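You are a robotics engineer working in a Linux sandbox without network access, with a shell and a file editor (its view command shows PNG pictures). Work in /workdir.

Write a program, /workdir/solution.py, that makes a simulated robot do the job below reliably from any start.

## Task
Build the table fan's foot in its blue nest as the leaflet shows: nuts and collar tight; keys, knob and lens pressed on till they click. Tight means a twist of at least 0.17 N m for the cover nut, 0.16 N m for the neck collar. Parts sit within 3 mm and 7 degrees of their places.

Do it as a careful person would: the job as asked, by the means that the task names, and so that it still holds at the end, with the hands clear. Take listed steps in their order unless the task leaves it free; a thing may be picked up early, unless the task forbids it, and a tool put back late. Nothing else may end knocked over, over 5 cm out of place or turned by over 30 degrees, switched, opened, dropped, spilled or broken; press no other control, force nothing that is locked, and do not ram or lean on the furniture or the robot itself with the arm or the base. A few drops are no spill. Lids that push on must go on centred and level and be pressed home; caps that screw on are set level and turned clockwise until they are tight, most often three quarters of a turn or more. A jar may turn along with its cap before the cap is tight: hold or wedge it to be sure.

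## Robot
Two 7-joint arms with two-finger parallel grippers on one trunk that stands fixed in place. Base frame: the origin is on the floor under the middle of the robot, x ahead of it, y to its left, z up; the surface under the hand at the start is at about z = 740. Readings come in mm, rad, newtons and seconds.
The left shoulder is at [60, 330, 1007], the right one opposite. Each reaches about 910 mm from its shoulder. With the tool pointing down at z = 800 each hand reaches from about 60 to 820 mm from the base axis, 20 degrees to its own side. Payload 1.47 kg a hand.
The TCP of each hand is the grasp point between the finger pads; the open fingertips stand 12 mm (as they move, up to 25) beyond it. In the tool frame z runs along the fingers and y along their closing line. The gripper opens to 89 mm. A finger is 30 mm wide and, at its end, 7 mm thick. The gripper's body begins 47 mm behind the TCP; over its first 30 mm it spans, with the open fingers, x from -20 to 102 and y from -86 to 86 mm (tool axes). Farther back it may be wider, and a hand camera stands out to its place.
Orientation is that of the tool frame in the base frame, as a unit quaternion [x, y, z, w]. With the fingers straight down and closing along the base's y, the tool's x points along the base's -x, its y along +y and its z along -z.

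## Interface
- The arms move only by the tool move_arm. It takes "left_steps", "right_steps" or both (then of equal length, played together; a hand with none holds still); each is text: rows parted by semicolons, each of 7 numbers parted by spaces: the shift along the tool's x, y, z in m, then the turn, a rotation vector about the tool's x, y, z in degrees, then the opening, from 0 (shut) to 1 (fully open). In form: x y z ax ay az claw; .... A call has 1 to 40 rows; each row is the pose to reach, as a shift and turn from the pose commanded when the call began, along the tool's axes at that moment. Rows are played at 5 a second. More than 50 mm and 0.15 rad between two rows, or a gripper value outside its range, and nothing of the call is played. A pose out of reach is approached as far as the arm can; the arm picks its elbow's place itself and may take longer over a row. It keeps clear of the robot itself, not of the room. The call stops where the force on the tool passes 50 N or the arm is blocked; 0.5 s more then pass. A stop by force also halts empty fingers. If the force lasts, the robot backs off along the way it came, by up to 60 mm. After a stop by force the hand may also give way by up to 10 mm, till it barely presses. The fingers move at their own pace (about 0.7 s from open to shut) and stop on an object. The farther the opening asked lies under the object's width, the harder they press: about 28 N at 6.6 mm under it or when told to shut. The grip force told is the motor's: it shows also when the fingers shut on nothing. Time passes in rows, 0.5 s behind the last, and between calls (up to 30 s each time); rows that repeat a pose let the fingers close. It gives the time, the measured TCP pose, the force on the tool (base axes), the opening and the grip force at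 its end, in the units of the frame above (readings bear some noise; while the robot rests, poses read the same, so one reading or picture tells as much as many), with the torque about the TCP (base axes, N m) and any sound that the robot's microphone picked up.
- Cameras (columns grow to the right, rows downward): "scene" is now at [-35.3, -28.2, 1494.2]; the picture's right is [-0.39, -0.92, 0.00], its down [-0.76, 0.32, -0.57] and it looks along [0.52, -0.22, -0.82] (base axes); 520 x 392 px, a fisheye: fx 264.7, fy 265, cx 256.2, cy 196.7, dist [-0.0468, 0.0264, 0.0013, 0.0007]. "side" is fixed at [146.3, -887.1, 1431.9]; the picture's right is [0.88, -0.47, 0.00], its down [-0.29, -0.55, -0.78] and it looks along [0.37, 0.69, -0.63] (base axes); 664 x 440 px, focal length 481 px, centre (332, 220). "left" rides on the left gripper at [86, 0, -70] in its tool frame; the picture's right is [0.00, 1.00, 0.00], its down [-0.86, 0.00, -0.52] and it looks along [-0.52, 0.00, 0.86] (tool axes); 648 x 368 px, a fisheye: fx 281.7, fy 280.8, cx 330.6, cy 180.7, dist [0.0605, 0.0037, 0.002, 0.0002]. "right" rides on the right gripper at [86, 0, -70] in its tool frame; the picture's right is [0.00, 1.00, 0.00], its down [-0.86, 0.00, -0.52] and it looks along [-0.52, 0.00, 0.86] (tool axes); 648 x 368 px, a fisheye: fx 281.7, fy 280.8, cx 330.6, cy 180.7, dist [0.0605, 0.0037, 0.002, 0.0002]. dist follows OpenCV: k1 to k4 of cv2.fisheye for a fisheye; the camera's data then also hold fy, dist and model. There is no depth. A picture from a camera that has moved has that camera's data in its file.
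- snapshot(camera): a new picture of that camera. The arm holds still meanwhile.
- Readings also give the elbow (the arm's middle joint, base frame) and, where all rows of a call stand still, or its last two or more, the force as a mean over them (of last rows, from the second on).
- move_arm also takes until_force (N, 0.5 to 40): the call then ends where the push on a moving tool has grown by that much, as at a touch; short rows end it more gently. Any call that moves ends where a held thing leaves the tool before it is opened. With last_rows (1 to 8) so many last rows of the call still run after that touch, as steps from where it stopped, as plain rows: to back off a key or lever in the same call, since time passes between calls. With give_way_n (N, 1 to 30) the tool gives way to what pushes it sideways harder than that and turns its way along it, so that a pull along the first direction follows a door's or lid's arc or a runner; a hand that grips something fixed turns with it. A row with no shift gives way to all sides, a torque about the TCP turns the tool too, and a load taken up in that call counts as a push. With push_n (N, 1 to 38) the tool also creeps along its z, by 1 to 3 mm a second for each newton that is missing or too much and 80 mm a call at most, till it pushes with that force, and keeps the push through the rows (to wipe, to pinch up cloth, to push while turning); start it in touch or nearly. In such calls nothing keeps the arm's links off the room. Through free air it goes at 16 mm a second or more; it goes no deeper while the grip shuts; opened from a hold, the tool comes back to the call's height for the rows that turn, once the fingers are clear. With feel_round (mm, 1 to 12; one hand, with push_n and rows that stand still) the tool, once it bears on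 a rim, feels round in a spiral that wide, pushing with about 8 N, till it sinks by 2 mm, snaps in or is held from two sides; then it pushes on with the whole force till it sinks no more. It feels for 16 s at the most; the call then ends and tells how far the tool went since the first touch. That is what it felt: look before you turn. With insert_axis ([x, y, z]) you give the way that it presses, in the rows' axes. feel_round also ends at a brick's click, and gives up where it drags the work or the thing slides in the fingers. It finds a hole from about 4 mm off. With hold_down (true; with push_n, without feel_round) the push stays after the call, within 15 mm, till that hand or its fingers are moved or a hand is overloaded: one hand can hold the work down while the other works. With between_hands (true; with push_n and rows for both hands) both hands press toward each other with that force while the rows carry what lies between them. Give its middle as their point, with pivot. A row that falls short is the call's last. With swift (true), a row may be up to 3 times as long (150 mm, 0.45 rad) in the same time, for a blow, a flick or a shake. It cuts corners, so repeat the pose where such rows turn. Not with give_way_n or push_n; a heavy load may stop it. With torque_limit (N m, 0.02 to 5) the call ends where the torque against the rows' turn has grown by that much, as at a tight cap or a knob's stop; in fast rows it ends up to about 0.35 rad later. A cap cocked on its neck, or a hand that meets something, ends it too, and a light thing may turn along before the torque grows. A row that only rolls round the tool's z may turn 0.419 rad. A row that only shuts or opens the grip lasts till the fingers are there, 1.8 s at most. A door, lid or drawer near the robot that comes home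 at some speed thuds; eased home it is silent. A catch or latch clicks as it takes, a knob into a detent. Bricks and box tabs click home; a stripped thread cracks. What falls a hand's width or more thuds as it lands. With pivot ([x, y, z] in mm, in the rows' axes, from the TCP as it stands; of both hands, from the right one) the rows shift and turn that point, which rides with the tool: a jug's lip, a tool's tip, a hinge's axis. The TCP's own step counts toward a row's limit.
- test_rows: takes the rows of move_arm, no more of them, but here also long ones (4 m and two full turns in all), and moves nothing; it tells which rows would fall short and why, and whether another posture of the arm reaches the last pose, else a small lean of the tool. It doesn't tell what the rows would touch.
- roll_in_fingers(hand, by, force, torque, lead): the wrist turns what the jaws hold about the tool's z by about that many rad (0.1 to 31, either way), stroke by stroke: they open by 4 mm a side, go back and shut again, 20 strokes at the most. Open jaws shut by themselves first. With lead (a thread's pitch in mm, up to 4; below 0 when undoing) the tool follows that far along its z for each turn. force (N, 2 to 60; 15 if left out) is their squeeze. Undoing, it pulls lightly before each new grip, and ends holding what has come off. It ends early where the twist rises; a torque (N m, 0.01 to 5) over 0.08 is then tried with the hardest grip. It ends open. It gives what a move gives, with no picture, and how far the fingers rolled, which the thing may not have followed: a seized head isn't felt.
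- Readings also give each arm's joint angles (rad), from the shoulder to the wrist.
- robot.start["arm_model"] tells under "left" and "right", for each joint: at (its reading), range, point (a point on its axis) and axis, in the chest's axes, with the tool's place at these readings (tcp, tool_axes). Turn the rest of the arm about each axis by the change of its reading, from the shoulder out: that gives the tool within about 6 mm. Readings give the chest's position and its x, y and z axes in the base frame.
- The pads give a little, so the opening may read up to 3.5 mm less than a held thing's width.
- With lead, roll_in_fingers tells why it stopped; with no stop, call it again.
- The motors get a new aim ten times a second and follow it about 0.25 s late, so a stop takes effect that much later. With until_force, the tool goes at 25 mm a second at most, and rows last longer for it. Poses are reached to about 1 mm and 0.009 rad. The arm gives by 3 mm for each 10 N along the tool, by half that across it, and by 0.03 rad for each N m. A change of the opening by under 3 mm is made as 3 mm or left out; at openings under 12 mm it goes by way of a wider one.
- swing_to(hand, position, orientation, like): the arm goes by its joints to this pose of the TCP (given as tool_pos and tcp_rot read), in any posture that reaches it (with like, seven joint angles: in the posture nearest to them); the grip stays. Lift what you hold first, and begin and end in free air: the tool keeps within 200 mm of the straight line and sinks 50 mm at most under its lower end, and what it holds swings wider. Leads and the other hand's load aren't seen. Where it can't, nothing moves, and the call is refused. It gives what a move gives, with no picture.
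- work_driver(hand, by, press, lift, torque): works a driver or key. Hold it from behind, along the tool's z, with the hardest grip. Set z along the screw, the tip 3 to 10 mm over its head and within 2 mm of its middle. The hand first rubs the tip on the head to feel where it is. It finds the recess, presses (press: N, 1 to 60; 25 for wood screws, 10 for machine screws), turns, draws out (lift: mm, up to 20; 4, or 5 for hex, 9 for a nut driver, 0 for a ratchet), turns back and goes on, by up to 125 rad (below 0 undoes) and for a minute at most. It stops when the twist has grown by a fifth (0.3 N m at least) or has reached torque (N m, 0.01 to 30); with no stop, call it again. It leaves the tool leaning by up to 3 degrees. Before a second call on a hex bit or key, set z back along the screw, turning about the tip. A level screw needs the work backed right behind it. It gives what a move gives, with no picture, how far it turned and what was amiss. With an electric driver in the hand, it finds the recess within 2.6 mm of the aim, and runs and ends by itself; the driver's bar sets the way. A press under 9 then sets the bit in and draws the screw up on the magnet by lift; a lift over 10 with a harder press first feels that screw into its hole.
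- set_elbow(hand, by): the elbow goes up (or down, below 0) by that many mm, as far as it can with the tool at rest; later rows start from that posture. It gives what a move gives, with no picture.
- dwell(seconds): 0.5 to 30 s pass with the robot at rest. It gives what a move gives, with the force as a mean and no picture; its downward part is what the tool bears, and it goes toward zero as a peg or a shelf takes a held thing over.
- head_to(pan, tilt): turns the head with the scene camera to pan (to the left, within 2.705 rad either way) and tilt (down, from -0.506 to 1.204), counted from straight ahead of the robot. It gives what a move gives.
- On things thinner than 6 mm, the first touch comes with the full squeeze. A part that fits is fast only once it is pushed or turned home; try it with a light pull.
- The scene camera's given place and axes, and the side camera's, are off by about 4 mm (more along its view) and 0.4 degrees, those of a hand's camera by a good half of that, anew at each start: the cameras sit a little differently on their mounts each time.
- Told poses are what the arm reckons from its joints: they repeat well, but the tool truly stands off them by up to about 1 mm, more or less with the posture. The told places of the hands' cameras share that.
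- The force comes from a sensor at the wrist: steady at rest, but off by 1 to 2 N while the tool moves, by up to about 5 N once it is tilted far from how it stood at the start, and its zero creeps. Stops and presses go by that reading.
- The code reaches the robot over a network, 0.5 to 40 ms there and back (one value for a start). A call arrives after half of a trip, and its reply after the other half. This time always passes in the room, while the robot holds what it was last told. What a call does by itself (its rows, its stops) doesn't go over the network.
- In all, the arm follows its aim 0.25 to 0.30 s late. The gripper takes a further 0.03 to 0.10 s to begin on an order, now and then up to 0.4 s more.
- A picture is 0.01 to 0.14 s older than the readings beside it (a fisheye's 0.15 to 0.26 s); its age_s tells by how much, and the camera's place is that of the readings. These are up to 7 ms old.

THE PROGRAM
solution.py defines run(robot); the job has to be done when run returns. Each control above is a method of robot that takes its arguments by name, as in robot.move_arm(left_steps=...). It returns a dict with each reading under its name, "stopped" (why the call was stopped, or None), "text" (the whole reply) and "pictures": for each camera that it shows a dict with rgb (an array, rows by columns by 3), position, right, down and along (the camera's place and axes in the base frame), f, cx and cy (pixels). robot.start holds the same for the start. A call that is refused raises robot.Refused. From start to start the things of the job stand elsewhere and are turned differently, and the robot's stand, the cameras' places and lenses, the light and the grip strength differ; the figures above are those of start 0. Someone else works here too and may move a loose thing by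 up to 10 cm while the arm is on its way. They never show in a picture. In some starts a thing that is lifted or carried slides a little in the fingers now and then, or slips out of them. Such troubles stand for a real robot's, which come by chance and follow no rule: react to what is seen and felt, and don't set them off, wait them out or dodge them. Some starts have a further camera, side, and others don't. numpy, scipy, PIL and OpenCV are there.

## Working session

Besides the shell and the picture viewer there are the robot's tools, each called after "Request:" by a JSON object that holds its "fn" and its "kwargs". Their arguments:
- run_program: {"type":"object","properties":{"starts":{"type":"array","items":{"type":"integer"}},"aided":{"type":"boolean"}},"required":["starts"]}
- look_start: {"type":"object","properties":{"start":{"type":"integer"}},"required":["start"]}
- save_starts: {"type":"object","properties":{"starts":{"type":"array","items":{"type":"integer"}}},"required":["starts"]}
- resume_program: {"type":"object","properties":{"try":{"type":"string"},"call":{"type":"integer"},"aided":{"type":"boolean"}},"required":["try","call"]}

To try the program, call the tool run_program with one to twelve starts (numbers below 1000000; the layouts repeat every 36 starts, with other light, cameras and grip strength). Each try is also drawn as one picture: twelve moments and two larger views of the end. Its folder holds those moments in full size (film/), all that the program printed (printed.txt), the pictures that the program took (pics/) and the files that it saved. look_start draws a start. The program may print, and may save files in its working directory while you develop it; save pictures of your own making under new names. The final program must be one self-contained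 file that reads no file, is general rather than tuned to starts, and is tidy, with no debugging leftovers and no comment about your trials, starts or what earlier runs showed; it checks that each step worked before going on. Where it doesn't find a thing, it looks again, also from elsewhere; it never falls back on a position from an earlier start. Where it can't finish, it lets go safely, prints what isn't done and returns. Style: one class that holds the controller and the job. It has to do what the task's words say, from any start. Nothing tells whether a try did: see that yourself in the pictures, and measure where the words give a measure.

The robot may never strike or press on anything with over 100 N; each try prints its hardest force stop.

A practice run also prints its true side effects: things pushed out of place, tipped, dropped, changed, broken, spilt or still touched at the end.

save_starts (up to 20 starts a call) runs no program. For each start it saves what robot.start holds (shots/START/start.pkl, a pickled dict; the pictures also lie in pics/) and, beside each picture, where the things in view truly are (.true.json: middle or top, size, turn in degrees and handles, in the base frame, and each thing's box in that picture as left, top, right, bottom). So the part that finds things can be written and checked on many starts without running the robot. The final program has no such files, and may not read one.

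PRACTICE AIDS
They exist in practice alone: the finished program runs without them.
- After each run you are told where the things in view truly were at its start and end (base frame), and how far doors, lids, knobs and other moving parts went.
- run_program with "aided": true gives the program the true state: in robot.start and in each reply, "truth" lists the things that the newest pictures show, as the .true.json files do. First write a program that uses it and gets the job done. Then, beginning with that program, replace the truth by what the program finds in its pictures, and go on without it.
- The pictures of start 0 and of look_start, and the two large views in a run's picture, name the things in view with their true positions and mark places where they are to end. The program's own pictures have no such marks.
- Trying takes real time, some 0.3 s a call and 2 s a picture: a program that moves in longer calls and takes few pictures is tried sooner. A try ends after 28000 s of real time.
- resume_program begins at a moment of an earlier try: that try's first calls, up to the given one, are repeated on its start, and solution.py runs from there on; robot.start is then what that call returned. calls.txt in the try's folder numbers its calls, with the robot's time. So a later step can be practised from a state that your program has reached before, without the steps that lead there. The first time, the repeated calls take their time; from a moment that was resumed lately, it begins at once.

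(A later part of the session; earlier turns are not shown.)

```bash
cd /workdir && cat src/c_vision.py src/d_finding.py
```

```text
# -------------------------------------------------------------------------------------- pictures

def make_view(picture, tool=None, opening=FULL_OPENING):
    """A picture with its camera; for a hand's camera also the tool's pose and its fingers."""
    u, _, v = np.linalg.svd(np.array([picture['right'], picture['down'], picture['along']]).T)
    pose = np.eye(4)
    pose[:3, :3], pose[:3, 3] = u @ v, picture['position']
    colour = cv2.GaussianBlur(picture['rgb'].astype(np.float32), (0, 0), 0.7)
    return Record(colour=colour, tones=tones_of(colour), pose=pose, tool=tool, opening=opening,
                  focal=np.array([picture['f'], picture['fy']]),
                  centre=np.array([picture['cx'], picture['cy']]), dist=np.array(picture['dist']))


def tones_of(colour):
    """The logarithms of brightness, redness and blueness, with the teal bench as light meter."""
    red, green, blue = cv2.split(colour)
    bench = (green > 1.5 * red) & (np.abs(blue - green) < 0.2 * green) & (green > 30)
    gain = 110 / np.median(colour[bench], 0)[[1, 1, 2]] if bench.sum() > 2000 else 1
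    red, green, blue = cv2.split(np.log(colour * gain + 2))
    return np.dstack([np.maximum(np.maximum(red, green), blue), red - green, blue - green])


def likeness(tones, colour):
    """One where the tones lie in the colour's ranges, falling to zero just outside them."""
    beyond = np.maximum(colour[0] - tones, tones - colour[1]).max(-1)
    return np.clip(1 - beyond / 0.12, 0, 1).astype(np.float32)


def remounted(view, mount):
    return Record(**{**vars(view), 'pose': view.pose @ mount})


def project(view, points):
    q = (points - view.pose[:3, 3]) @ view.pose[:3, :3]
    radius = np.hypot(q[..., 0], q[..., 1]) + 1e-9
    angle = np.arctan2(radius, q[..., 2])
    bent = angle * np.polyval([*view.dist[::-1], 1], angle * angle)
    return q[..., :2] * (bent / radius)[..., None] * view.focal + view.centre


def in_picture(view, pixels):
    rows, columns = view.colour.shape[:2]
    last = rows - (3 if view.tool is None else 32)
    return ((pixels[..., 1] > 2) & (pixels[..., 1] < last)
            & (np.linalg.norm(pixels - view.centre, axis=-1) < 0.46 * columns))


def sample(image, pixels):
    pixels = pixels.astype(np.float32)
    return cv2.remap(image, pixels[..., 0], pixels[..., 1], cv2.INTER_LINEAR)


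def level_grid(middle, half, z, gap):
    """Points of a level plane; the columns run along x and the rows along y."""
    x, y = (m + np.arange(-int(h / gap), int(h / gap) + 1) * gap for m, h in zip(middle, half))
    return np.dstack([*np.meshgrid(x, y), np.full((len(y), len(x)), z)])


def find_edges(view, pixels, normals, steps, reach):
    """Along each normal, the offset and the strength of the best edge within reach."""
    along = np.arange(-reach - 1, reach + 1.01, 0.5)
    lines = pixels[:, None] + along[:, None] * normals[:, None]
    beside = (normals[:, ::-1] * [-1.2, 1.2])[:, None]
    profile = sum(sample(view.colour, lines + k * beside) for k in (-1, 0, 1)) / 3
    change = profile[:, 2:] - profile[:, :-2]
    slope = np.where(steps.any(1)[:, None], np.maximum((change * steps[:, None]).sum(2), 0),
                     np.linalg.norm(change, axis=2))
    before, here, after = slope[:, :-2], slope[:, 1:-1], slope[:, 2:]
    peaks = here * ((here > before) & (here >= after))
    best = np.arange(len(pixels)), (peaks * np.exp(-2 * (along[2:-2] / reach) ** 2)).argmax(1)
    bend = np.minimum(before[best] - 2 * here[best] + after[best], -1e-6)
    shift = np.clip(0.25 * (before[best] - after[best]) / bend, -0.25, 0.25)
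    return along[2:-2][best[1]] + shift, peaks[best]


def fit(views, shape, pose, slack, searches=(4, 2.5, 2), others=(), mount_slack=(0,) * 6, gap=1.5):
    """Moves a shape, and the camera on its mount, till the shape's edges lie on those in the views.

    slack and mount_slack tell how far each of the six freedoms is likely to be off, searches how
    many pixels wide each round looks, and others what may hide the shape. The result's match is
    the share of the edge points that found an edge at their place.
    """
    slack = np.array([*slack, *mount_slack], float)
    free = np.flatnonzero(slack)
    move = np.zeros(12)
    seen = []
    for view in views:
        eye = view.pose[:3, 3]
        rows = edges_of(shape, carry(inverse(pose), eye), gap)
        rows = rows[in_picture(view, project(view, carry(pose, rows[:, :3])))]
        things = [(shape, pose), (finger_shape(view.opening, 0.8), view.tool), *others]
        rows = rows[in_sight(carry(pose, rows[:, :3]), eye, things)]
        if len(rows):
            seen.append((view, rows))
    if not seen:
        return Record(pose=pose, move=move[:6], mount=np.eye(4), match=0.0, points=0)

    def pixels_at(move, nudge=0.0):
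        placed, mount = pose @ twist(move[:6]), twist(move[6:])
        return [project(remounted(view, mount), carry(placed, rows[:, :3] + nudge * rows[:, 3:6]))
                for view, rows in seen]

    for reach in (*searches, 2):
        pixels, normals, offsets, weights = pixels_at(move), [], [], []
        for (view, rows), here, ahead in zip(seen, pixels, pixels_at(move, 0.1)):
            way = ahead - here
            normals.append(way[:, ::-1] * [1, -1] / (np.linalg.norm(way, axis=1)[:, None] + 1e-9))
            offset, strength = find_edges(view, here, normals[-1], rows[:, 6:], reach)
            offsets.append(offset)
            weights.append(np.clip((strength - 1.5) / 8, 0, 1))
        pixels, normals = np.vstack(pixels), np.vstack(normals)
        offsets, weights = np.hstack(offsets), np.hstack(weights)
        slopes = np.array([((np.vstack(pixels_at(move + 0.01 * np.eye(12)[k])) - pixels)
                            * normals).sum(1) / 0.01 for k in free]).T
        step = np.zeros(len(free))
        for scale in (0.8, 0.5, 0.3, 0.2, 0.2):
            trust = weights / (1 + ((offsets - slopes @ step) / (scale * reach)) ** 2)
            step = np.linalg.solve(slopes.T @ (slopes * trust[:, None]) + np.diag(slack[free] ** -2),
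                                   slopes.T @ (trust * offsets) - move[free] / slack[free] ** 2)
        move[free] += step
    on_edge = np.sqrt(weights) * np.exp(-((offsets - slopes @ step) / 1.0) ** 2)
    return Record(pose=pose @ twist(move[:6]), move=move[:6], mount=twist(move[6:]),
                  match=on_edge.mean(), points=len(on_edge))




# --------------------------------------------------------------------------------- finding parts

LEAST_SCORE = 0.2


def silhouette(view, shape, pose):
    """A mask of the pixels that the shape covers."""
    mask = np.zeros(view.colour.shape[:2], np.float32)
    for prism in shape:
        if not prism.hole:
            xy = outline(prism, 4)[0]
            points = np.vstack([np.c_[xy, np.full(len(xy), z)] for z in (prism.foot, prism.top)])
            hull = cv2.convexHull(project(view, carry(pose, points)).astype(np.int32))
            cv2.fillConvexPoly(mask, hull, 1)
    return mask


def unhidden(view):
    """A mask of the pixels that the fingers and the picture's border leave free."""
    pixels = np.dstack(np.meshgrid(*map(np.arange, view.colour.shape[1::-1])))
    return in_picture(view, pixels) * (1 - silhouette(view, finger_shape(view.opening, 2.5), view.tool))


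def slide_between(before, after, part, pose):
    """How far a held part, at that pose in the first view, has slid down by the second; zero if
    the two can't be matched, as with a part that mirrors its surroundings."""
    covered = cv2.dilate(silhouette(before, part.shape, pose), np.ones((5, 5)))
    pixels = np.argwhere(covered * before.mask * after.mask)[:, ::-1]
    pixels = pixels[None, ::len(pixels) // 20000 + 1]
    first, second = (np.tanh(np.linalg.norm(cv2.Sobel(np.log(view.colour + 12), -1, 0, 1), axis=2) / 0.64)
                     for view in (before, after))
    face = carry(pose, [0, 0, part.face])

    def match(slide):
        shift = project(before, face - [0, 0, slide]) - project(before, face)
        return np.corrcoef(sample(first, pixels), sample(second, pixels + shift))[0, 1]

    best = max(np.arange(-6, 16, 0.25), key=match)
    return best if match(best) > 0.35 else 0.0


def colour_map(views, colour, grid):
    """How well the grid's points have the colour, over the views that see them from nearby."""
    total, weights = np.zeros(grid.shape[:2]), np.full(grid.shape[:2], 0.05)
    for view in views:
        eye = view.pose[:3, 3]
        near = np.ix_(np.abs(grid[:, 0, 1] - eye[1]) < 300, np.abs(grid[0, :, 0] - eye[0]) < 300)
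        if grid[near].size:
            pixels = project(view, grid[near])
            distance = np.linalg.norm(grid[near][..., :2] - eye[:2], axis=2)
            weight = sample(view.mask, pixels) * np.clip((300 - distance) / 130, 0, 1)
            total[near] += weight * likeness(sample(view.tones, pixels), colour)
            weights[near] += weight
    return (total / weights).astype(np.float32)


def template_peaks(image, grid, templates, count, spacing):
    """The best places for any of the templates, which are given by their yaws: scores and poses."""
    best, yaws = np.full(image.shape, -1.0, np.float32), np.zeros(image.shape)
    for yaw, template in templates.items():
        score = cv2.filter2D(image, -1, template.astype(np.float32), borderType=cv2.BORDER_CONSTANT)
        yaws[score > best] = yaw
        best = np.maximum(best, score)
    peaks = []
    for _ in range(count):
        at = np.unravel_index(best.argmax(), best.shape)
        if best[at] > 0.2:
            peaks.append((best[at], frame(*grid[at], yaws[at])))
        best[np.linalg.norm(grid - grid[at], axis=2) < spacing] = -1
    return peaks


def face_and_margin(part, z, gap, yaw=0.0):
    """A level grid round the part, with the masks of its face and of a margin round its body."""
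    grid = level_grid((0, 0), (part.radius + 8,) * 2, z, gap)
    points = carry(frame(yaw=-yaw), grid)
    body = within(part.shape, points + [0, 0, 0.5 if z == 0 else -0.5], 0)
    distance = gap * cv2.distanceTransform((~body).astype(np.uint8), cv2.DIST_L2, 3)
    return grid, body & ~within(part.shape, points + [0, 0, 2], 0), (distance > 2) & (distance < 7)


def colour_score(views, part, pose):
    """How much better the part's colour shows on its face than on the bench round it."""
    gap = 1 + part.radius / 30
    top, face, _ = face_and_margin(part, part.face, gap)
    foot, _, margin = face_and_margin(part, 0, gap)
    shares = []
    for points in (carry(pose, top[face]), carry(pose, foot[margin])):
        seen = []
        for view in views:
            pixels = project(view, points)[None]
            free = (sample(view.mask, pixels)[0] > 0.5) & in_sight(points, view.pose[:3, 3],
                                                                   [(part.shape, pose)])
            seen += list(likeness(sample(view.tones, pixels)[0, free], part.colour))
        shares.append(sum(seen) / max(len(seen), len(points) / 3))
    return shares[0] - shares[1]


def best_views(views, pose, count=4):
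    """The views that see this place best."""
    def rank(view):
        hidden = sample(view.mask, project(view, pose[None, None, :3, 3]))[0, 0] < 0.5
        return apart(view.pose, pose) + 1000 * hidden

    views = sorted(views, key=rank)[:count]
    return [view for view in views if rank(view) < max(290, rank(views[0]) + 1)]


def level_slack(part, shift, rise=0.0):
    return shift, shift, rise, 0, 0, 2 * shift * bool(part.period)


def candidates(views, part, middle, half, bench, fixed, count):
    """Places in an area where the part may stand, each measured and scored from zero to one."""
    gap = 1.0 if max(half) < 100 and part.radius < 60 else 1.5 if part.radius < 60 else 3.0
    grid = level_grid(middle, np.add(half, part.radius), bench + part.face, gap)
    image = colour_map(views, part.colour, grid)
    for shape, pose in fixed:
        image[within(shape, carry(inverse(pose), grid * [1, 1, 0] + [0, 0, bench + 1]))] = 0
    turns = int(np.radians(part.period) * part.radius / (2 * gap)) + 1
    templates = {}
    for yaw in np.arange(turns) * part.period / turns:
        _, face, margin = face_and_margin(part, part.face, gap, yaw)
        templates[yaw] = face / face.sum() - margin / margin.sum()
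    found = []
    for _, peak in template_peaks(image, grid, templates, count, part.radius + 5):
        for turn in (0, 180) if part.period == 360 else (0,):
            pose = at_height(peak, bench) @ frame(yaw=turn)
            near = best_views(views, pose)
            result = max((fit(near, part.shape, pose, level_slack(part, 4), searches)
                          for searches in ((5, 3, 2.5), (12, 9, 6, 4, 2.5))), key=lambda r: r.match)
            found.append(Record(kind=part, pose=result.pose, match=result.match,
                                score=result.match * colour_score(near, part, result.pose)))
    return sorted(found, key=lambda item: -item.score)


def overlap(a, b):
    """Whether two sightings claim the same room."""
    return any(side_distance(one.kind.shape[0], carry(inverse(one.pose), other.pose[:3, 3])) < 3
               for one, other in ((a, b), (b, a)))


def find_parts(views, kinds, nest, fixed):
    """Sightings of the parts on the bench, as many of each kind as the list names."""
    wanted = [part.name for part in kinds]
    sightings = []
    for part in {part.name: part for part in kinds}.values():
        sightings += candidates(views, part, nest[:2, 3] + [55, 0], (270, 560), nest[2, 3], fixed,
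                                3 + 2 * wanted.count(part.name) if part.radius < 60 else 1)
    found = []
    for item in sorted(sightings, key=lambda item: -item.score):
        if (item.score > LEAST_SCORE and item.kind.name in wanted
                and not any(overlap(item, other) for other in found)):
            found.append(item)
            wanted.remove(item.kind.name)
    return found, sightings


def find_nest(view, z):
    """The pose of the blue frame in a view that shows the whole of it, or None."""
    gap = 2.0
    grid = level_grid((600, 0), (400, 500), z + 12, gap)
    pixels = project(view, grid)
    red, green, blue = cv2.split(sample(view.colour, pixels))
    mask = (blue > 1.25 * green) & (blue > 1.4 * red) & (blue > 35) & in_picture(view, pixels)
    templates = {}
    for yaw in np.arange(-135, -44, 1.5):
        points = carry(frame(yaw=-yaw), level_grid((0, 0), (160, 160), 0, gap))
        rim = (side_distance(NEST[0], points) < 0) & (side_distance(NEST[2], points) > 0)
        templates[yaw] = rim / rim.sum()
    peaks = template_peaks(mask.astype(np.float32), grid, templates, 1, 0)
    return at_height(peaks[0][1], z) if peaks and peaks[0][0] > 0.5 else None


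def find_leaflet(views, nest):
    """The pose of the leaflet's foot, or None."""
    gap = 3.0
    grid = level_grid(nest[:2, 3] + [270, 0], (130, 420), nest[2, 3], gap)
    templates = {}
    for yaw in np.arange(-15, 15.1, 0.75):
        x, y, _ = cv2.split(carry(frame(yaw=-yaw), level_grid((0, 0), (75, 230), 0, gap)))
        templates[yaw] = np.sign(x) * ((np.abs(x) < 15) & (np.abs(y) < 212)) * gap ** 2 / (15 * 424)
    peaks = template_peaks(colour_map(views, PAPER, grid), grid, templates, 1, 0)
    return peaks[0][1] if peaks else None


# -------------------------------------------------------------------------------------- planning

LEANS = (0, 14, 26, 38, 50)


def hold_of(part, way, lean=0):
    """The tool's pose in the part's frame. Leaning fingers hold it near their lower corners."""
    tool = tool_frame((0, 0, 0), way.heading, lean)
    along, height = way.aside, way.tips
    if lean:
        inset = min(2 + 0.2 * part.face, 9)
        along = inset - 15
        height = (way.tips if way.tips > 12 else 2) + inset * np.sin(np.radians(lean))
    tool[:3, 3] = [*way.at, height] - carry(tool, [along, 0, tip_depth(way.width)])
    return tool


def best_stance(hand, poses, hold, width, openings, room, least):
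    """Of these poses of a part, the one that suits the hold best, with the hand's opening.

    The arm must reach it and lift the part to the room's ceiling, and the hand must keep the least
    clearance from the room's things. None if no pose will do.
    """
    best = None
    for pose in poses:
        tool = pose @ hold
        if reaches(hand, tool) and reaches(hand, at_height(pose, room.ceiling) @ hold):
            for rank, opening in enumerate(openings):
                free = clearance(carry(tool, hand_points(width, opening)), room.things, 8.0)
                merit = free - 2 * rank - (swing_of(hand, tool) / 100) ** 2
                if free > least and (best is None or merit > best.merit):
                    best = Record(pose=pose, tool=tool, opening=opening, merit=merit)
                if free > 6:
                    break
    return best


def alike(part, pose):
    """The poses in which the part looks as in this one."""
    return [pose @ frame(yaw=turn) for turn in range(0, 360, part.period or 10)]


def stance_on_bench(hand, part, poses, way, lean, room):
    openings = [min(way.width + spare, FULL_OPENING) for spare in (16, 11, 7)]
    return best_stance(hand, poses, hold_of(part, way, lean), way.width, openings, room, 2.0)


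def stances_in_nest(part, seat, room):
    """The hands and grips that can fit the part, each with its best stance."""
    stances = [(hand, way, best_stance(hand, alike(part, seat), hold_of(part, way),
                                       way.width, [way.width + 5], room, 0.8))
               for hand in HANDS for way in part.grips if way.fits]
    return [entry for entry in stances if entry[2]]


def direct_plans(part, pose, places, room):
    """The ways to take the part from this pose straight to its place."""
    picks = [stance_on_bench(hand, part, alike(part, pose), way, 0, room) for hand, way, _ in places]
    return [Record(hand=hand, way=way, lean=0, pick=pick, place=place, fits=True,
                   merit=pick.merit + min(place.merit, 3) - 0.1 * part.grips.index(way))
            for (hand, way, place), pick in zip(places, picks) if pick]


def turning_plans(part, pose, places, room):
    """The ways to lift the part out of its place and put it back the other way round."""
    picks = [stance_on_bench(hand, part, [min(alike(part, pose), key=lambda p: p[:3, 0] @ place.pose[:3, 0])],
                             way, 0, room) for hand, way, place in places]
    return [Record(hand=hand, way=way, lean=0, pick=pick, place=place, fits=True, merit=pick.merit)
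            for (hand, way, place), pick in zip(places, picks) if pick]


def stance_to_set_down(hand, part, pose, way, lean, places, room):
    """A stance that leaves the part on clear bench near the pose, within reach of a hand that can
    fit it."""
    spots = level_grid(room.nest[:2, 3] + [20, 0], (180, 480), room.nest[2, 3], 20).reshape(-1, 3)
    rim = outline(part.shape[0], 4)[0]
    rim = np.c_[np.vstack([rim, rim / 2]), np.ones(2 * len(rim))]
    inner, margin = part.shape[0].half.min(), 10.0 if part is COVER else 22.0
    hold, holds = hold_of(part, way, lean), [hold_of(part, entry[1]) for entry in places]
    for spot in spots[np.linalg.norm(spots - pose[:3, 3], axis=1).argsort()]:
        if clearance(spot[None] + [0, 0, 1], room.things, 200.0) < inner + margin:
            continue
        for turn in sorted(range(-180, 180, 15), key=abs):
            turned = frame(*spot, yaw_of(pose) + turn)
            lifted = at_height(turned, room.ceiling)
            handy = [entry for entry, other in zip(places, holds)
                     if spare_reach(entry[0], lifted @ other) > 22]
            if (handy and reaches(hand, lifted @ hold)
                    and clearance(carry(turned, rim), room.things, margin) >= margin):
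                stance = stance_on_bench(hand, part, [turned], way, lean, room)
                if stance and direct_plans(part, turned, handy, room):
                    return stance
    return None


def fetch_plans(part, pose, places, room):
    """A way, if there is one, to bring the part to where it can be fitted from."""
    picks = [(hand, way, lean, stance_on_bench(hand, part, alike(part, pose), way, lean, room))
             for hand in HANDS for way in part.grips if not way.aside for lean in LEANS]
    plans = [Record(hand=hand, way=way, lean=lean, pick=pick, fits=False,
                    merit=pick.merit - lean / 8 - 2 * (not way.fits))
             for hand, way, lean, pick in picks if pick]
    for plan in sorted(plans, key=lambda plan: -plan.merit):
        plan.place = stance_to_set_down(plan.hand, part, plan.pick.pose, plan.way, plan.lean, places, room)
        if plan.place:
            return [plan]
    return []
```

```bash
cd /workdir && cat src/e_job.py
```

```text
# --------------------------------------------------------------------------------------- the job

class Trouble(Exception):
    """Something went wrong that another attempt may mend."""


class Impasse(Exception):
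    """The job cannot be finished."""


class FanFootBuilder:
    """Controls the two arms and does the job."""

    def __init__(self, robot):
        self.robot = robot
        self.state = robot.start
        self.opening = {hand: FULL_OPENING for hand in HANDS}
        self.mount = {hand: np.eye(4) for hand in HANDS}
        self.nests = {}         # the nest's pose as each arm reckons it
        self.leaflet = None
        self.loose = []         # sightings of the parts on the bench
        self.built = []         # the fitted parts, with their poses in the nest
        self.hand = None        # the hand at work; the other one is parked
        self.load = None        # what it holds
        self.clicked = False    # whether the load was heard to snap home

    # ---- moving

    @property
    def tool(self):
        pose = np.eye(4)
        pose[:3, :3] = Rotation.from_quat(self.state[f'{self.hand}_tcp_rot']).as_matrix()
        pose[:3, 3] = self.state[f'{self.hand}_tool_pos']
        return pose

    @property
    def width(self):
        return self.state[f'{self.hand}_grip_width']

    @property
    def force(self):
        """The force on the tool, in its own axes."""
        return self.tool[:3, :3].T @ self.state[f'{self.hand}_contact_force']

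    @property
    def nest(self):
        return self.nests[self.hand]

    def play(self, moves, **options):
        """Plays rows of shifts and turns in the tool's axes; tells why they were stopped."""
        claw = np.clip(self.opening[self.hand] / FULL_OPENING, 0, 1)
        rows = [[*np.divide(move[:3], 1000), *move[3:], claw] for move in moves]
        text = ';'.join(' '.join(f'{number:.5f}' for number in row) for row in rows)
        self.state = self.robot.move_arm(**{f'{self.hand}_steps': text}, **options)
        self.clicked |= 'snap' in self.state['text']
        if self.load and self.width < self.load.way.width - 5:
            name = self.load.kind.name
            self.note('  lost at', untwist(self.tool @ self.load.pose))
            self.leave_load()
            raise Trouble(f'the {name} slipped out')
        return self.state['stopped']

    def stay(self, rows, **options):
        return self.play([np.zeros(6)] * rows, **options)

    def turn_to(self, goal):
        """The turn about the vertical that leads to the pose, the way round that the wrist allows."""
        hand, start = self.hand, self.tool
        turn = wrap(yaw_of(goal) - yaw_of(start))
        if abs(swing_of(hand, goal)) > MOST_SWING + 5:
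            return turn
        wrist = np.degrees(self.state[f'{hand}_joint angles'][6]) * np.sign(SHOULDER[hand][1])
        rough = azimuth(hand, goal[:3, 3]) + swing_of(hand, goal) - azimuth(hand, start[:3, 3]) - wrist
        return rough + wrap(turn - rough)

    def move(self, goal, pace=40.0, rest=0, **options):
        """Goes straight to a pose, by so many mm a row, and rests there for so many rows."""
        while True:
            start, turn = self.tool, self.turn_to(goal)
            tilt = untwist(inverse(frame(yaw=turn) @ start) @ goal)[3:]
            shift = goal[:3, 3] - start[:3, 3]
            count = int(max(np.linalg.norm(shift) / pace, (abs(turn) + np.linalg.norm(tilt)) / 8)) + 1
            moves = []
            for share in np.arange(1, count + 1) / count:
                pose = frame(yaw=share * turn) @ start @ twist([0, 0, 0, *share * tilt])
                pose[:3, 3] = start[:3, 3] + share * shift
                moves.append(untwist(inverse(start) @ pose))
            if count + rest <= 40:
                return self.play(moves + moves[-1:] * rest, **options)
            if self.play(moves[:min(40, count // 2)], **options):
                return self.state['stopped']

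    def settle(self, goal, point=(0, 0, 0), within=0.25):
        """Trims the pose till that point of the tool stands over its place in the goal."""
        for _ in range(4):
            off = untwist(inverse(goal) @ self.tool)
            if (np.linalg.norm((carry(self.tool, point) - carry(goal, point))[:2]) < within
                    and abs(off[2]) < 0.7 and np.linalg.norm(off[3:]) < 0.35):
                return
            self.move(goal, rest=2)

    def push(self, force):
        """Pushes straight down with that force, giving way to the sides."""
        self.stay(5, push_n=force, give_way_n=2)

    def ease(self, idle):
        """Takes the strain off the tool; idle is what the sensor reads in free air."""
        for _ in range(4):
            if np.linalg.norm(self.force - idle) > 2.5:
                self.play([[*((self.force - idle) * GIVE), 0, 0, 0]] * 3)

    def touch(self, goal, pace):
        """Goes down toward the pose till the lightest touch; gives the tool's height there."""
        for _ in range(4):
            before = self.tool[2, 3]
            if not self.move(goal, pace=pace, until_force=2) or before - self.tool[2, 3] < 0.4:
                break
        return self.tool[2, 3]

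    @property
    def ceiling(self):
        """The height above which the way is free."""
        tallest = max([TUBE.height + 6] + [item.pose[2, 3] + item.kind.height for item in self.built])
        return self.nest[2, 3] + tallest + 14

    def safe_height(self, tool):
        """The tool's height at which the fingers and their load pass over everything."""
        return self.ceiling + (tool[2, 3] - (tool @ self.load.pose)[2, 3] if self.load else 26)

    def rise(self):
        tool = self.tool
        if tool[2, 3] < self.safe_height(tool) - 3:
            self.move(frame(z=6) @ tool, pace=3)
            self.move(at_height(self.tool, self.safe_height(tool)), pace=25)

    def travel(self, goal, rest=0):
        """Goes over everything to the pose, or to above it, turning only away from the leaflet."""
        self.rise()
        goal = at_height(goal, max(goal[2, 3], self.safe_height(goal)))
        for end in (self.tool, goal):
            excess = carry(inverse(self.leaflet), end[:3, 3])[0] + 115
            if excess > 3 and end[2, 3] < self.leaflet[2, 3] + 300:
                self.go(frame(*-excess * self.leaflet[:2, 0]) @ end)
        self.go(goal, rest=rest)

    def go(self, goal, **options):
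        """A move through free air."""
        if self.move(goal, **options):
            raise Trouble(f'the arm was stopped: {self.state["stopped"]}')

    def park(self):
        """Takes the hand aside and sets the elbow straight up."""
        position = [380, 1.6 * SHOULDER[self.hand][1], 1020]
        outward = azimuth(self.hand, position)
        goal = tool_frame(position, outward)
        if self.leaflet is not None:
            self.travel(goal)
        self.state = self.robot.swing_to(
            hand=self.hand, position=position, like=[-abs(np.radians(outward)), 0, 0, 2, 0, 1, 0],
            orientation=Rotation.from_matrix(goal[:3, :3]).as_quat().tolist())

    def use(self, hand):
        """Sets this hand to work."""
        if self.hand and (hand != self.hand or abs(self.state[f'{hand}_joint angles'][2]) > 0.7):
            self.park()
        self.hand = hand

    # ---- looking

    def picture(self):
        picture = self.robot.snapshot(camera=self.hand)['pictures'][self.hand]
        view = remounted(make_view(picture, self.tool, self.width), self.mount[self.hand])
        view.mask = unhidden(view)
        return view

    def picture_from(self, eye, heading, lean=0.0):
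        tool = tool_frame((0, 0, 0), heading, lean)
        tool[:3, 3] = eye - carry(tool, CAMERA)
        self.go(tool, rest=3)
        return self.picture()

    def calibrate(self, nest):
        """Finds the nest as this arm reckons it, and how the camera sits on its mount."""
        outward = azimuth(self.hand, nest[:3, 3])
        views = []
        for swing, out, back in ((-100, -10, 70), (0, -70, 70), (0, 40, 70), (100, -10, 70), (140, -70, 50)):
            eye = carry(frame(*nest[:3, 3], outward) @ frame(out, 0, 200, swing), [back, 0, 0])
            views.append(self.picture_from(eye, outward + swing))
        mount = dict(mount_slack=(2, 2, 2, 0.3, 0.3, 0.3), gap=3)
        first = fit(views, NEST, nest, (10, 10, 2, 0, 0, 5), (16, 12, 8, 5), **mount)
        seat = carry(first.pose, [*LAMP_AT, LAMP_SEAT_TOP + tip_depth(0)])
        touch = tool_frame(seat, outward + 90)
        self.opening[self.hand] = 0
        self.go(frame(z=70) @ touch)
        self.go(frame(z=7) @ touch, rest=1)
        self.move(frame(z=-8) @ touch, pace=1, until_force=3)
        nest = frame(z=self.tool[2, 3] - seat[2]) @ first.pose
        self.go(frame(z=70) @ touch)
        views = [remounted(view, first.mount) for view in views]
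        second = fit(views, BASE, nest, (10, 10, 0, 0, 0, 5), (6, 4, 3, 2), **mount)
        self.mount[self.hand], self.nests[self.hand] = first.mount @ second.mount, second.pose
        self.note('calibrated', untwist(second.pose), second.match, untwist(self.mount[self.hand]))

    def sweep(self):
        """Pictures of this hand's half of the bench."""
        side = np.sign(SHOULDER[self.hand][1])
        self.opening[self.hand] = FULL_OPENING
        stations = ((-30, 10), (50, 22), (80, 36))
        return [self.picture_from(self.nest[:3, 3] + [ahead, side * aside, 310], 0, lean)
                for aside, row in ((140, stations), (390, stations[::-1])) for ahead, lean in row]

    def fixed_things(self):
        return [(NEST, self.nest), (OFF_BENCH, self.nest), (LEAFLET, self.leaflet),
                (BENCH_SOCKET, self.nest @ frame(*BENCH_SOCKET_AT, yaw=90))]

    def nest_things(self, nest):
        return [(BASE, nest)] + [(item.kind.shape, nest @ item.pose) for item in self.built]

    def room(self, but=None):
        """What the planning needs to know of the bench."""
        loose = [(item.kind.shape, item.pose) for item in self.loose if item is not but]
        return Record(things=self.fixed_things() + self.nest_things(self.nest) + loose,
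                      nest=self.nest, ceiling=self.ceiling)

    def take_stock(self, views):
        wanted = [step.kind for step in STEPS[len(self.built):]]
        self.loose = find_parts(views, wanted, self.nest, self.fixed_things())[0]

    def survey(self):
        """Looks over the whole bench anew."""
        views = []
        for hand in sorted(HANDS, key=lambda hand: hand != self.hand):
            self.use(hand)
            self.travel(at_height(self.tool, self.nest[2, 3] + 200))
            views += self.sweep()
        self.take_stock(views)

    def pose_of(self, part):
        return next((item.pose for item in self.built if item.kind is part), None)

    def locate_nest(self, views, others=(), by=None):
        """The nest's pose in these views, which takes out the arm's error in this posture.

        It is told by the cover once that is on, else by the fitted part given, else by the base.
        """
        by = by if self.pose_of(COVER) is None else COVER
        shape, offset = (BASE, np.eye(4)) if by is None else (by.shape, self.pose_of(by))
        others = [*others, *self.nest_things(self.nest)]
        result = fit(views, shape, self.nest @ offset, (1.5, 1.5, 1, 0.15, 0.15, 0.5), (6, 4, 2.5),
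                     [thing for thing in others if thing[0] is not shape], gap=2.5)
        self.note('  nest', result.move, result.match, result.points)
        return result.pose @ inverse(offset)

    def in_nest(self, pose):
        return side_distance(NEST[0], carry(inverse(self.nest), pose[:3, 3])) < 0

    def spot_again(self, item, view):
        """Finds a part anew from close by; it may have been moved."""
        searches = ([(12, item.pose[2, 3], [], 1)] if self.in_nest(item.pose) else
                    [(half, self.nest[2, 3], self.fixed_things(), count) for half, count in ((12, 1), (130, 4))])
        for half, *more in searches:
            for seen in candidates([view], item.kind, item.pose[:2, 3], (half, half), *more):
                self.note('  seen', untwist(inverse(item.pose) @ seen.pose), seen.match, seen.score)
                if seen.score > LEAST_SCORE and not any(
                        overlap(seen, other) for other in self.loose if other is not item):
                    item.pose = seen.pose
                    return
        self.loose = [other for other in self.loose if other is not item]
        raise Trouble(f'the {item.kind.name} is not where it was')

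    # ---- taking and setting down

    def plan(self, step):
        """Chooses the part, hand and grip for a step, or a way to fetch the part nearer first."""
        part = step.kind
        if not any(item.kind is part for item in self.loose):
            self.survey()
        items = [item for item in self.loose if item.kind is part]
        seat = self.nest @ self.seat_of(step)
        turning = part is SWITCH and items and self.in_nest(items[0].pose)
        for planner in (turning_plans if turning else direct_plans, fetch_plans):
            plans = [(item, plan) for item, room in zip(items, map(self.room, items))
                     for plan in planner(part, item.pose, stances_in_nest(part, seat, room), room)]
            if plans:
                return max(plans, key=lambda entry: entry[1].merit + 0.5 * (entry[1].hand == self.hand))
        self.loose = [item for item in self.loose if item.kind is not part]
        raise Trouble(f'no {part.name} was found within reach')

    def take(self, item, plan):
        """Grips the part and measures how it sits in the hand. False if it stood elsewhere."""
        part, hold = item.kind, hold_of(item.kind, plan.way, plan.lean)
        self.opening[self.hand] = plan.pick.opening
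        self.rise()
        looks = [plan.pick.tool @ frame(back) for back in (-50, -25, 0)]
        looks = [at_height(look, self.safe_height(look)) for look in looks]
        self.travel(next((look for look in looks if reaches(self.hand, look)), looks[-1]), rest=3)
        views = [self.picture()]
        before = item.pose
        self.spot_again(item, views[0])
        turn = wrap(yaw_of(item.pose) - yaw_of(plan.pick.pose), part.period) if part.period else 0
        if apart(item.pose, before) > 4 or abs(turn) > 6:
            return False
        pose = frame(*item.pose[:3, 3], yaw_of(plan.pick.pose) + turn)
        above = part.height - plan.way.tips + 10
        self.go(at_height(pose @ hold, self.tool[2, 3]))
        if (self.move(frame(z=above) @ pose @ hold, pace=5, until_force=5)
                or self.move(pose @ hold, pace=3, rest=3, until_force=4)):
            self.loose = []
            raise Trouble(f'the fingers met something on the way to the {part.name}')
        views.append(self.picture())
        last = fit(views[1:], part.shape, pose, level_slack(part, 2), (6, 4, 2.5))
        both = fit(views, part.shape, pose, level_slack(part, 1.5, 1), (5, 3, 2.5))
        self.note('  astride', last.move, last.match, both.move, both.match)
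        if last.match < 0.12 or np.hypot(*last.move[:2]) > 3:
            raise Trouble(f'the {part.name} is not between the fingers')
        pose = both.pose
        self.settle(pose @ hold, within=0.6)
        self.opening[self.hand] = 0
        self.stay(5)
        if not -4.5 < self.width - plan.way.width < 2:
            self.release(plan.pick.opening)
            raise Trouble(f'the {part.name} was not gripped well')
        self.loose = [other for other in self.loose if other is not item]
        view = self.picture()
        square = self.tool @ inverse(hold)
        across = self.tool[:3, 1]
        centred = frame(*pose[:3, 3] + across * (across @ (square - pose)[:3, 3]), yaw_of(square))
        gripped = fit([view], part.shape, centred, level_slack(part, 1), (2.5,))
        self.load = Record(kind=part, way=plan.way, hold=hold, pose=inverse(self.tool) @ gripped.pose,
                           view=view, plan=plan)
        self.note('  gripped', self.width, gripped.move, gripped.match, untwist(hold @ self.load.pose))
        return True

    def release(self, opening):
        self.load = None
        self.opening[self.hand] = opening
        self.stay(3)

    def goal_for(self, pose):
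        """The tool's pose that brings the load to this one, with the lean at which it was taken."""
        goal = frame(yaw=yaw_of(pose @ inverse(self.load.pose)) - yaw_of(self.load.hold)) @ self.load.hold
        goal[:3, 3] += pose[:3, 3] - (goal @ self.load.pose)[:3, 3]
        return goal

    def leave_load(self):
        """Notes that the load now stands loose under the hand."""
        pose = self.tool @ self.load.pose
        self.loose.append(Record(kind=self.load.kind, pose=frame(*pose[:2, 3], self.nest[2, 3], yaw_of(pose))))
        self.load = None

    def set_down(self, stance):
        """Sets the load on the bench and lets go."""
        goal = self.goal_for(stance.pose)
        self.travel(goal)
        if not self.move(frame(z=14) @ goal, pace=5, until_force=4):
            self.move(frame(z=-6) @ goal, pace=1.2, until_force=3)
        self.note('  set down', untwist(self.tool @ self.load.pose))
        self.leave_load()
        self.release(stance.opening)
        self.rise()

    def put_back(self):
        """Sets the load down where it was taken, or else on clear bench."""
        part, plan = self.load.kind, self.load.plan
        stance, room = plan.pick, self.room()
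        if self.in_nest(stance.pose):
            stance = stance_to_set_down(self.hand, part, stance.pose, plan.way, 0,
                                        [(self.hand, plan.way, plan.place)], room) or stance
        self.set_down(stance)

    # ---- fitting

    def seat_of(self, step):
        """The step's place in the nest, following the part that carries it."""
        if step.on is None:
            return step.seat
        planned = next(other.seat for other in STEPS if other.kind is step.on)
        return self.pose_of(step.on) @ inverse(planned) @ step.seat

    def rise_over(self, goal):
        """How much higher the tool stands than the goal."""
        return self.tool[2, 3] - goal[2, 3]

    def probe(self, goal):
        """Rests the load lightly on spots round the goal, where it now bears on a rim, till it
        sinks in; tells whether it did."""
        rim = self.tool[2, 3]
        for spot in PROBING_SPOTS:
            self.go(at_height(self.tool, rim + 2.5), pace=2)
            self.settle(at_height(goal, rim + 2.5) @ frame(*spot), self.load.pose[:3, 3])
            self.move(at_height(self.tool, rim - 4), pace=1, until_force=2)
            self.note('  tried', np.array(spot), untwist(inverse(goal) @ self.tool), self.force)
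            if self.tool[2, 3] < rim - 2:
                return True
        return False

    def lower(self, step, goal, idle):
        """Lowers the load till it has found its way in."""
        def caught(word):
            self.note('  ' + word, untwist(inverse(goal) @ self.tool), self.force - idle)
            return self.clicked or self.rise_over(goal) < step.caught - step.seat[2, 3]

        for _ in range(7):
            self.move(at_height(self.tool, goal[2, 3] - 4), pace=1.2, until_force=3)
            if caught('lowered'):
                return
            rim = self.tool[2, 3]
            self.push(step.nudge)
            self.push(step.nudge)
            self.ease(idle)
            if caught('pushed'):
                return
            if self.tool[2, 3] > rim - 2 and not self.probe(goal):
                break
        raise Trouble(f'the {step.kind.name} did not go in')

    def press(self, most, idle):
        """Presses ever harder, up to that force, till the click is heard."""
        for force in np.linspace(8, most, most // 5):
            if not self.clicked:
                self.push(force)
                self.note('  press', force, self.tool[2, 3], self.force - idle, self.clicked)
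        self.ease(idle)

    def click(self, step, pose, opening, idle):
        """Presses the part home: in the grip, and if that won't do, with the shut fingertips."""
        self.press(24, idle)
        self.release(opening)
        top = tool_frame(carry(pose, [0, 0, step.kind.height + tip_depth(0)]), yaw_of(self.tool))
        for _ in range(2):
            if not self.clicked:
                self.go(frame(z=14) @ top, pace=4)
                self.release(0)
                self.settle(frame(z=6) @ top)
                self.move(frame(z=-3) @ top, pace=1, until_force=4)
                self.press(38, idle)

    def roll(self, by, **options):
        """Rolls the load between the fingers; gives how far, in rad."""
        self.state = self.robot.roll_in_fingers(hand=self.hand, by=by, force=20, **options)
        self.note('  rolled', self.tool[2, 3], self.state['text'])
        return float(re.search(r'fingers rolled: (\S+)', self.state['text'])[1])

    def screw(self, step):
        """Turns the part down its thread till a second try finds it tight; takes it off again if it
        binds early or never comes tight."""
        rolled, stops = 0.0, 0
        for _ in range(7):
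            turn = self.roll(25, torque=1.6 * step.torque, lead=step.pitch)
            rolled += turn
            stops = 1 + stops * (turn < 0.6) if 'twist' in self.state['text'] else 0
            if stops == 2:
                break
        if stops == 2 and rolled > 4 * np.pi:
            return
        for _ in range(int(rolled / 20) + 1):
            self.roll(-min(rolled + 2, 20), lead=-step.pitch)
        self.stay(5)
        raise Trouble(f'the {step.kind.name} did not screw down')

    def bring_over(self, step, stance, nest):
        """Holds the load just over its place. Gives that place, and the tool's pose for it."""
        part, load = step.kind, self.load
        seat = self.seat_of(step)
        seat = seat @ frame(yaw=wrap(yaw_of(stance.pose) - yaw_of(nest @ seat)))
        over = frame(z=step.entry - step.seat[2, 3] + 8)
        self.travel(self.goal_for(nest @ seat))
        for _ in range(3):
            if self.move(over @ self.goal_for(nest @ seat), pace=5, until_force=4):
                self.go(frame(z=8) @ self.tool, pace=4)
            self.stay(3)
            view = self.picture()
            slide = slide_between(load.view, view, part, load.view.tool @ load.pose)
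            self.note('  slide', slide, self.width)
            if abs(slide) < 1:
                break
            if part is not COVER:
                raise Trouble(f'the {part.name} has slid in the fingers')
            result = fit([view], part.shape, frame(z=-slide) @ self.tool @ load.pose,
                         (2, 2, 3, 1.5, 1.5, 2), (12, 9, 6, 4, 2.5))
            self.note('  refit', result.move, result.match)
            load.view, load.pose = view, inverse(self.tool) @ result.pose
            load.hold = inverse(load.pose)
        held = [(part.shape, self.tool @ load.pose)]
        if part is not COVER:
            nest = self.locate_nest([view], held, step.on)
        if step.on is SWITCH and step is not KEY_TRIAL:
            switch = nest @ self.pose_of(SWITCH)
            stems = fit([view], stems_and_keys(sum(key is item.kind for key in KEYS for item in self.built)),
                        switch, (1, 1, 0, 0, 0, 0.3), (4, 3, 2),
                        held + [(COVER.shape, nest @ self.pose_of(COVER))], gap=1)
            self.note('  stems', stems.move, stems.match)
            nest = stems.pose @ inverse(switch) @ nest
        goal = self.goal_for(nest @ seat)
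        self.settle(frame(z=-5) @ over @ goal, load.pose[:3, 3])
        return nest @ seat, goal

    def try_key(self, step, plan, nest):
        """Rests the key on a stem, too lightly for it to click, and lifts it off again. Gives how
        far it slid down."""
        goal = frame(z=step.entry - step.seat[2, 3]) @ self.bring_over(step, plan.place, nest)[1]
        self.go(frame(z=3) @ goal @ frame(y=5), pace=3)
        top = self.touch(frame(z=-3) @ goal @ frame(y=5), 0.6)
        sinking = self.probe(goal) and top - self.touch(at_height(self.tool, top - 10), 0.3)
        self.note('  sinking', sinking, self.force, self.clicked)
        self.move(at_height(self.tool, top + 3), pace=2)
        if sinking < 4.5:
            raise Trouble('the key did not go onto the stem')
        return sinking

    def assemble(self, step, plan, nest):
        """Lowers the load into its place, makes it fast and checks that it is."""
        part = step.kind
        seat, goal = self.bring_over(step, plan.place, nest)
        idle, self.clicked = self.force, False
        self.lower(step, goal, idle)
        self.ease(idle)
        if step.torque:
            self.screw(step)
        if step.clicks:
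            self.click(step, seat, plan.place.opening, idle)
        else:
            self.release(plan.place.opening)
        self.rise()
        self.opening[self.hand] = FULL_OPENING
        self.go(at_height(goal, self.tool[2, 3]), rest=3)
        pose = self.inspect(step, nest)
        if step.clicks and not self.clicked or pose is None:
            self.loose.append(Record(kind=part, pose=seat))
            raise Trouble(f'the {part.name} does not sit in its place')
        self.built.append(Record(kind=part, pose=pose))

    def inspect(self, step, nest):
        """The part's pose in the nest as the camera sees it, or None if it is not in its place."""
        part, seat = step.kind, self.seat_of(step)
        if step.clicks or step.torque:
            return seat
        views = [self.picture()]
        self.go(self.tool @ frame(-70), rest=3)
        views.append(self.picture())
        if part is not COVER:
            nest = self.locate_nest(views, [(part.shape, nest @ seat)])
        result = fit(views, part.shape, nest @ seat, level_slack(part, 1.5, 0.3), (6, 4, 2.5),
                     self.nest_things(nest))
        self.note('  inspected', result.move, result.match, result.points)
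        if result.match > 0.15 and np.hypot(*result.move[:2]) < 3 and abs(result.move[5]) < 7:
            return at_height(inverse(nest) @ result.pose, seat[2, 3])
        return None

    def carry_out(self, step, action):
        """Takes the step's part and does the action with it, trying anew after any trouble."""
        for _ in range(12):
            try:
                if self.load:
                    self.put_back()
                item, plan = self.plan(step)
                self.note(step.kind.name, plan.hand, vars(plan.way), plan.lean, plan.fits, untwist(item.pose), plan.merit)
                self.use(plan.hand)
                nest = self.nest
                if step.kind is COVER and plan.fits:
                    self.opening[self.hand] = FULL_OPENING
                    self.travel(plan.place.tool, rest=3)
                    nest = self.locate_nest([self.picture()])
                if self.take(item, plan):
                    if plan.fits:
                        return action(step, plan, nest)
                    self.set_down(plan.place)
            except (Trouble, self.robot.Refused) as trouble:
                print(f'Trying again: {trouble}')
                self.note('TROUBLE', trouble)
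                self.picture()
        raise Impasse(f'the {step.kind.name} could not be fitted')

    def set_switch_right(self, step):
        """Turns the fitted switch round till its stems suit the keys."""
        enough = FREE_SINKING
        for _ in range(6):
            sinking = self.carry_out(KEY_TRIAL, self.try_key)
            if sinking > enough:
                return
            enough = min(FREE_SINKING, sinking + 0.7)
            self.loose.append(Record(kind=SWITCH, pose=self.nest @ self.built.pop().pose))
            self.carry_out(step, self.assemble)
        raise Impasse('the keys do not suit the switch either way round')

    def note(self, *words):
        pass

    def prepare(self):
        for hand in HANDS:
            self.hand = hand
            self.park()
        self.robot.head_to(pan=0, tilt=0.95)
        self.robot.dwell(seconds=0.5)
        nest = find_nest(make_view(self.robot.snapshot(camera='scene')['pictures']['scene']), 740)
        views = []
        self.hand = None
        for hand in HANDS[::-1]:
            self.use(hand)
            self.calibrate(nest)
            views += self.sweep()
        self.leaflet = find_leaflet(views, self.nest)
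        self.take_stock(views)

    def build(self):
        try:
            self.prepare()
            for step in STEPS:
                self.carry_out(step, self.assemble)
                if step.kind is SWITCH:
                    self.set_switch_right(step)
        except Impasse as impasse:
            print(impasse)
            print('Not done:', ', '.join(step.kind.name for step in STEPS[len(self.built):]))
        self.park()


def run(robot):
    FanFootBuilder(robot).build()
```

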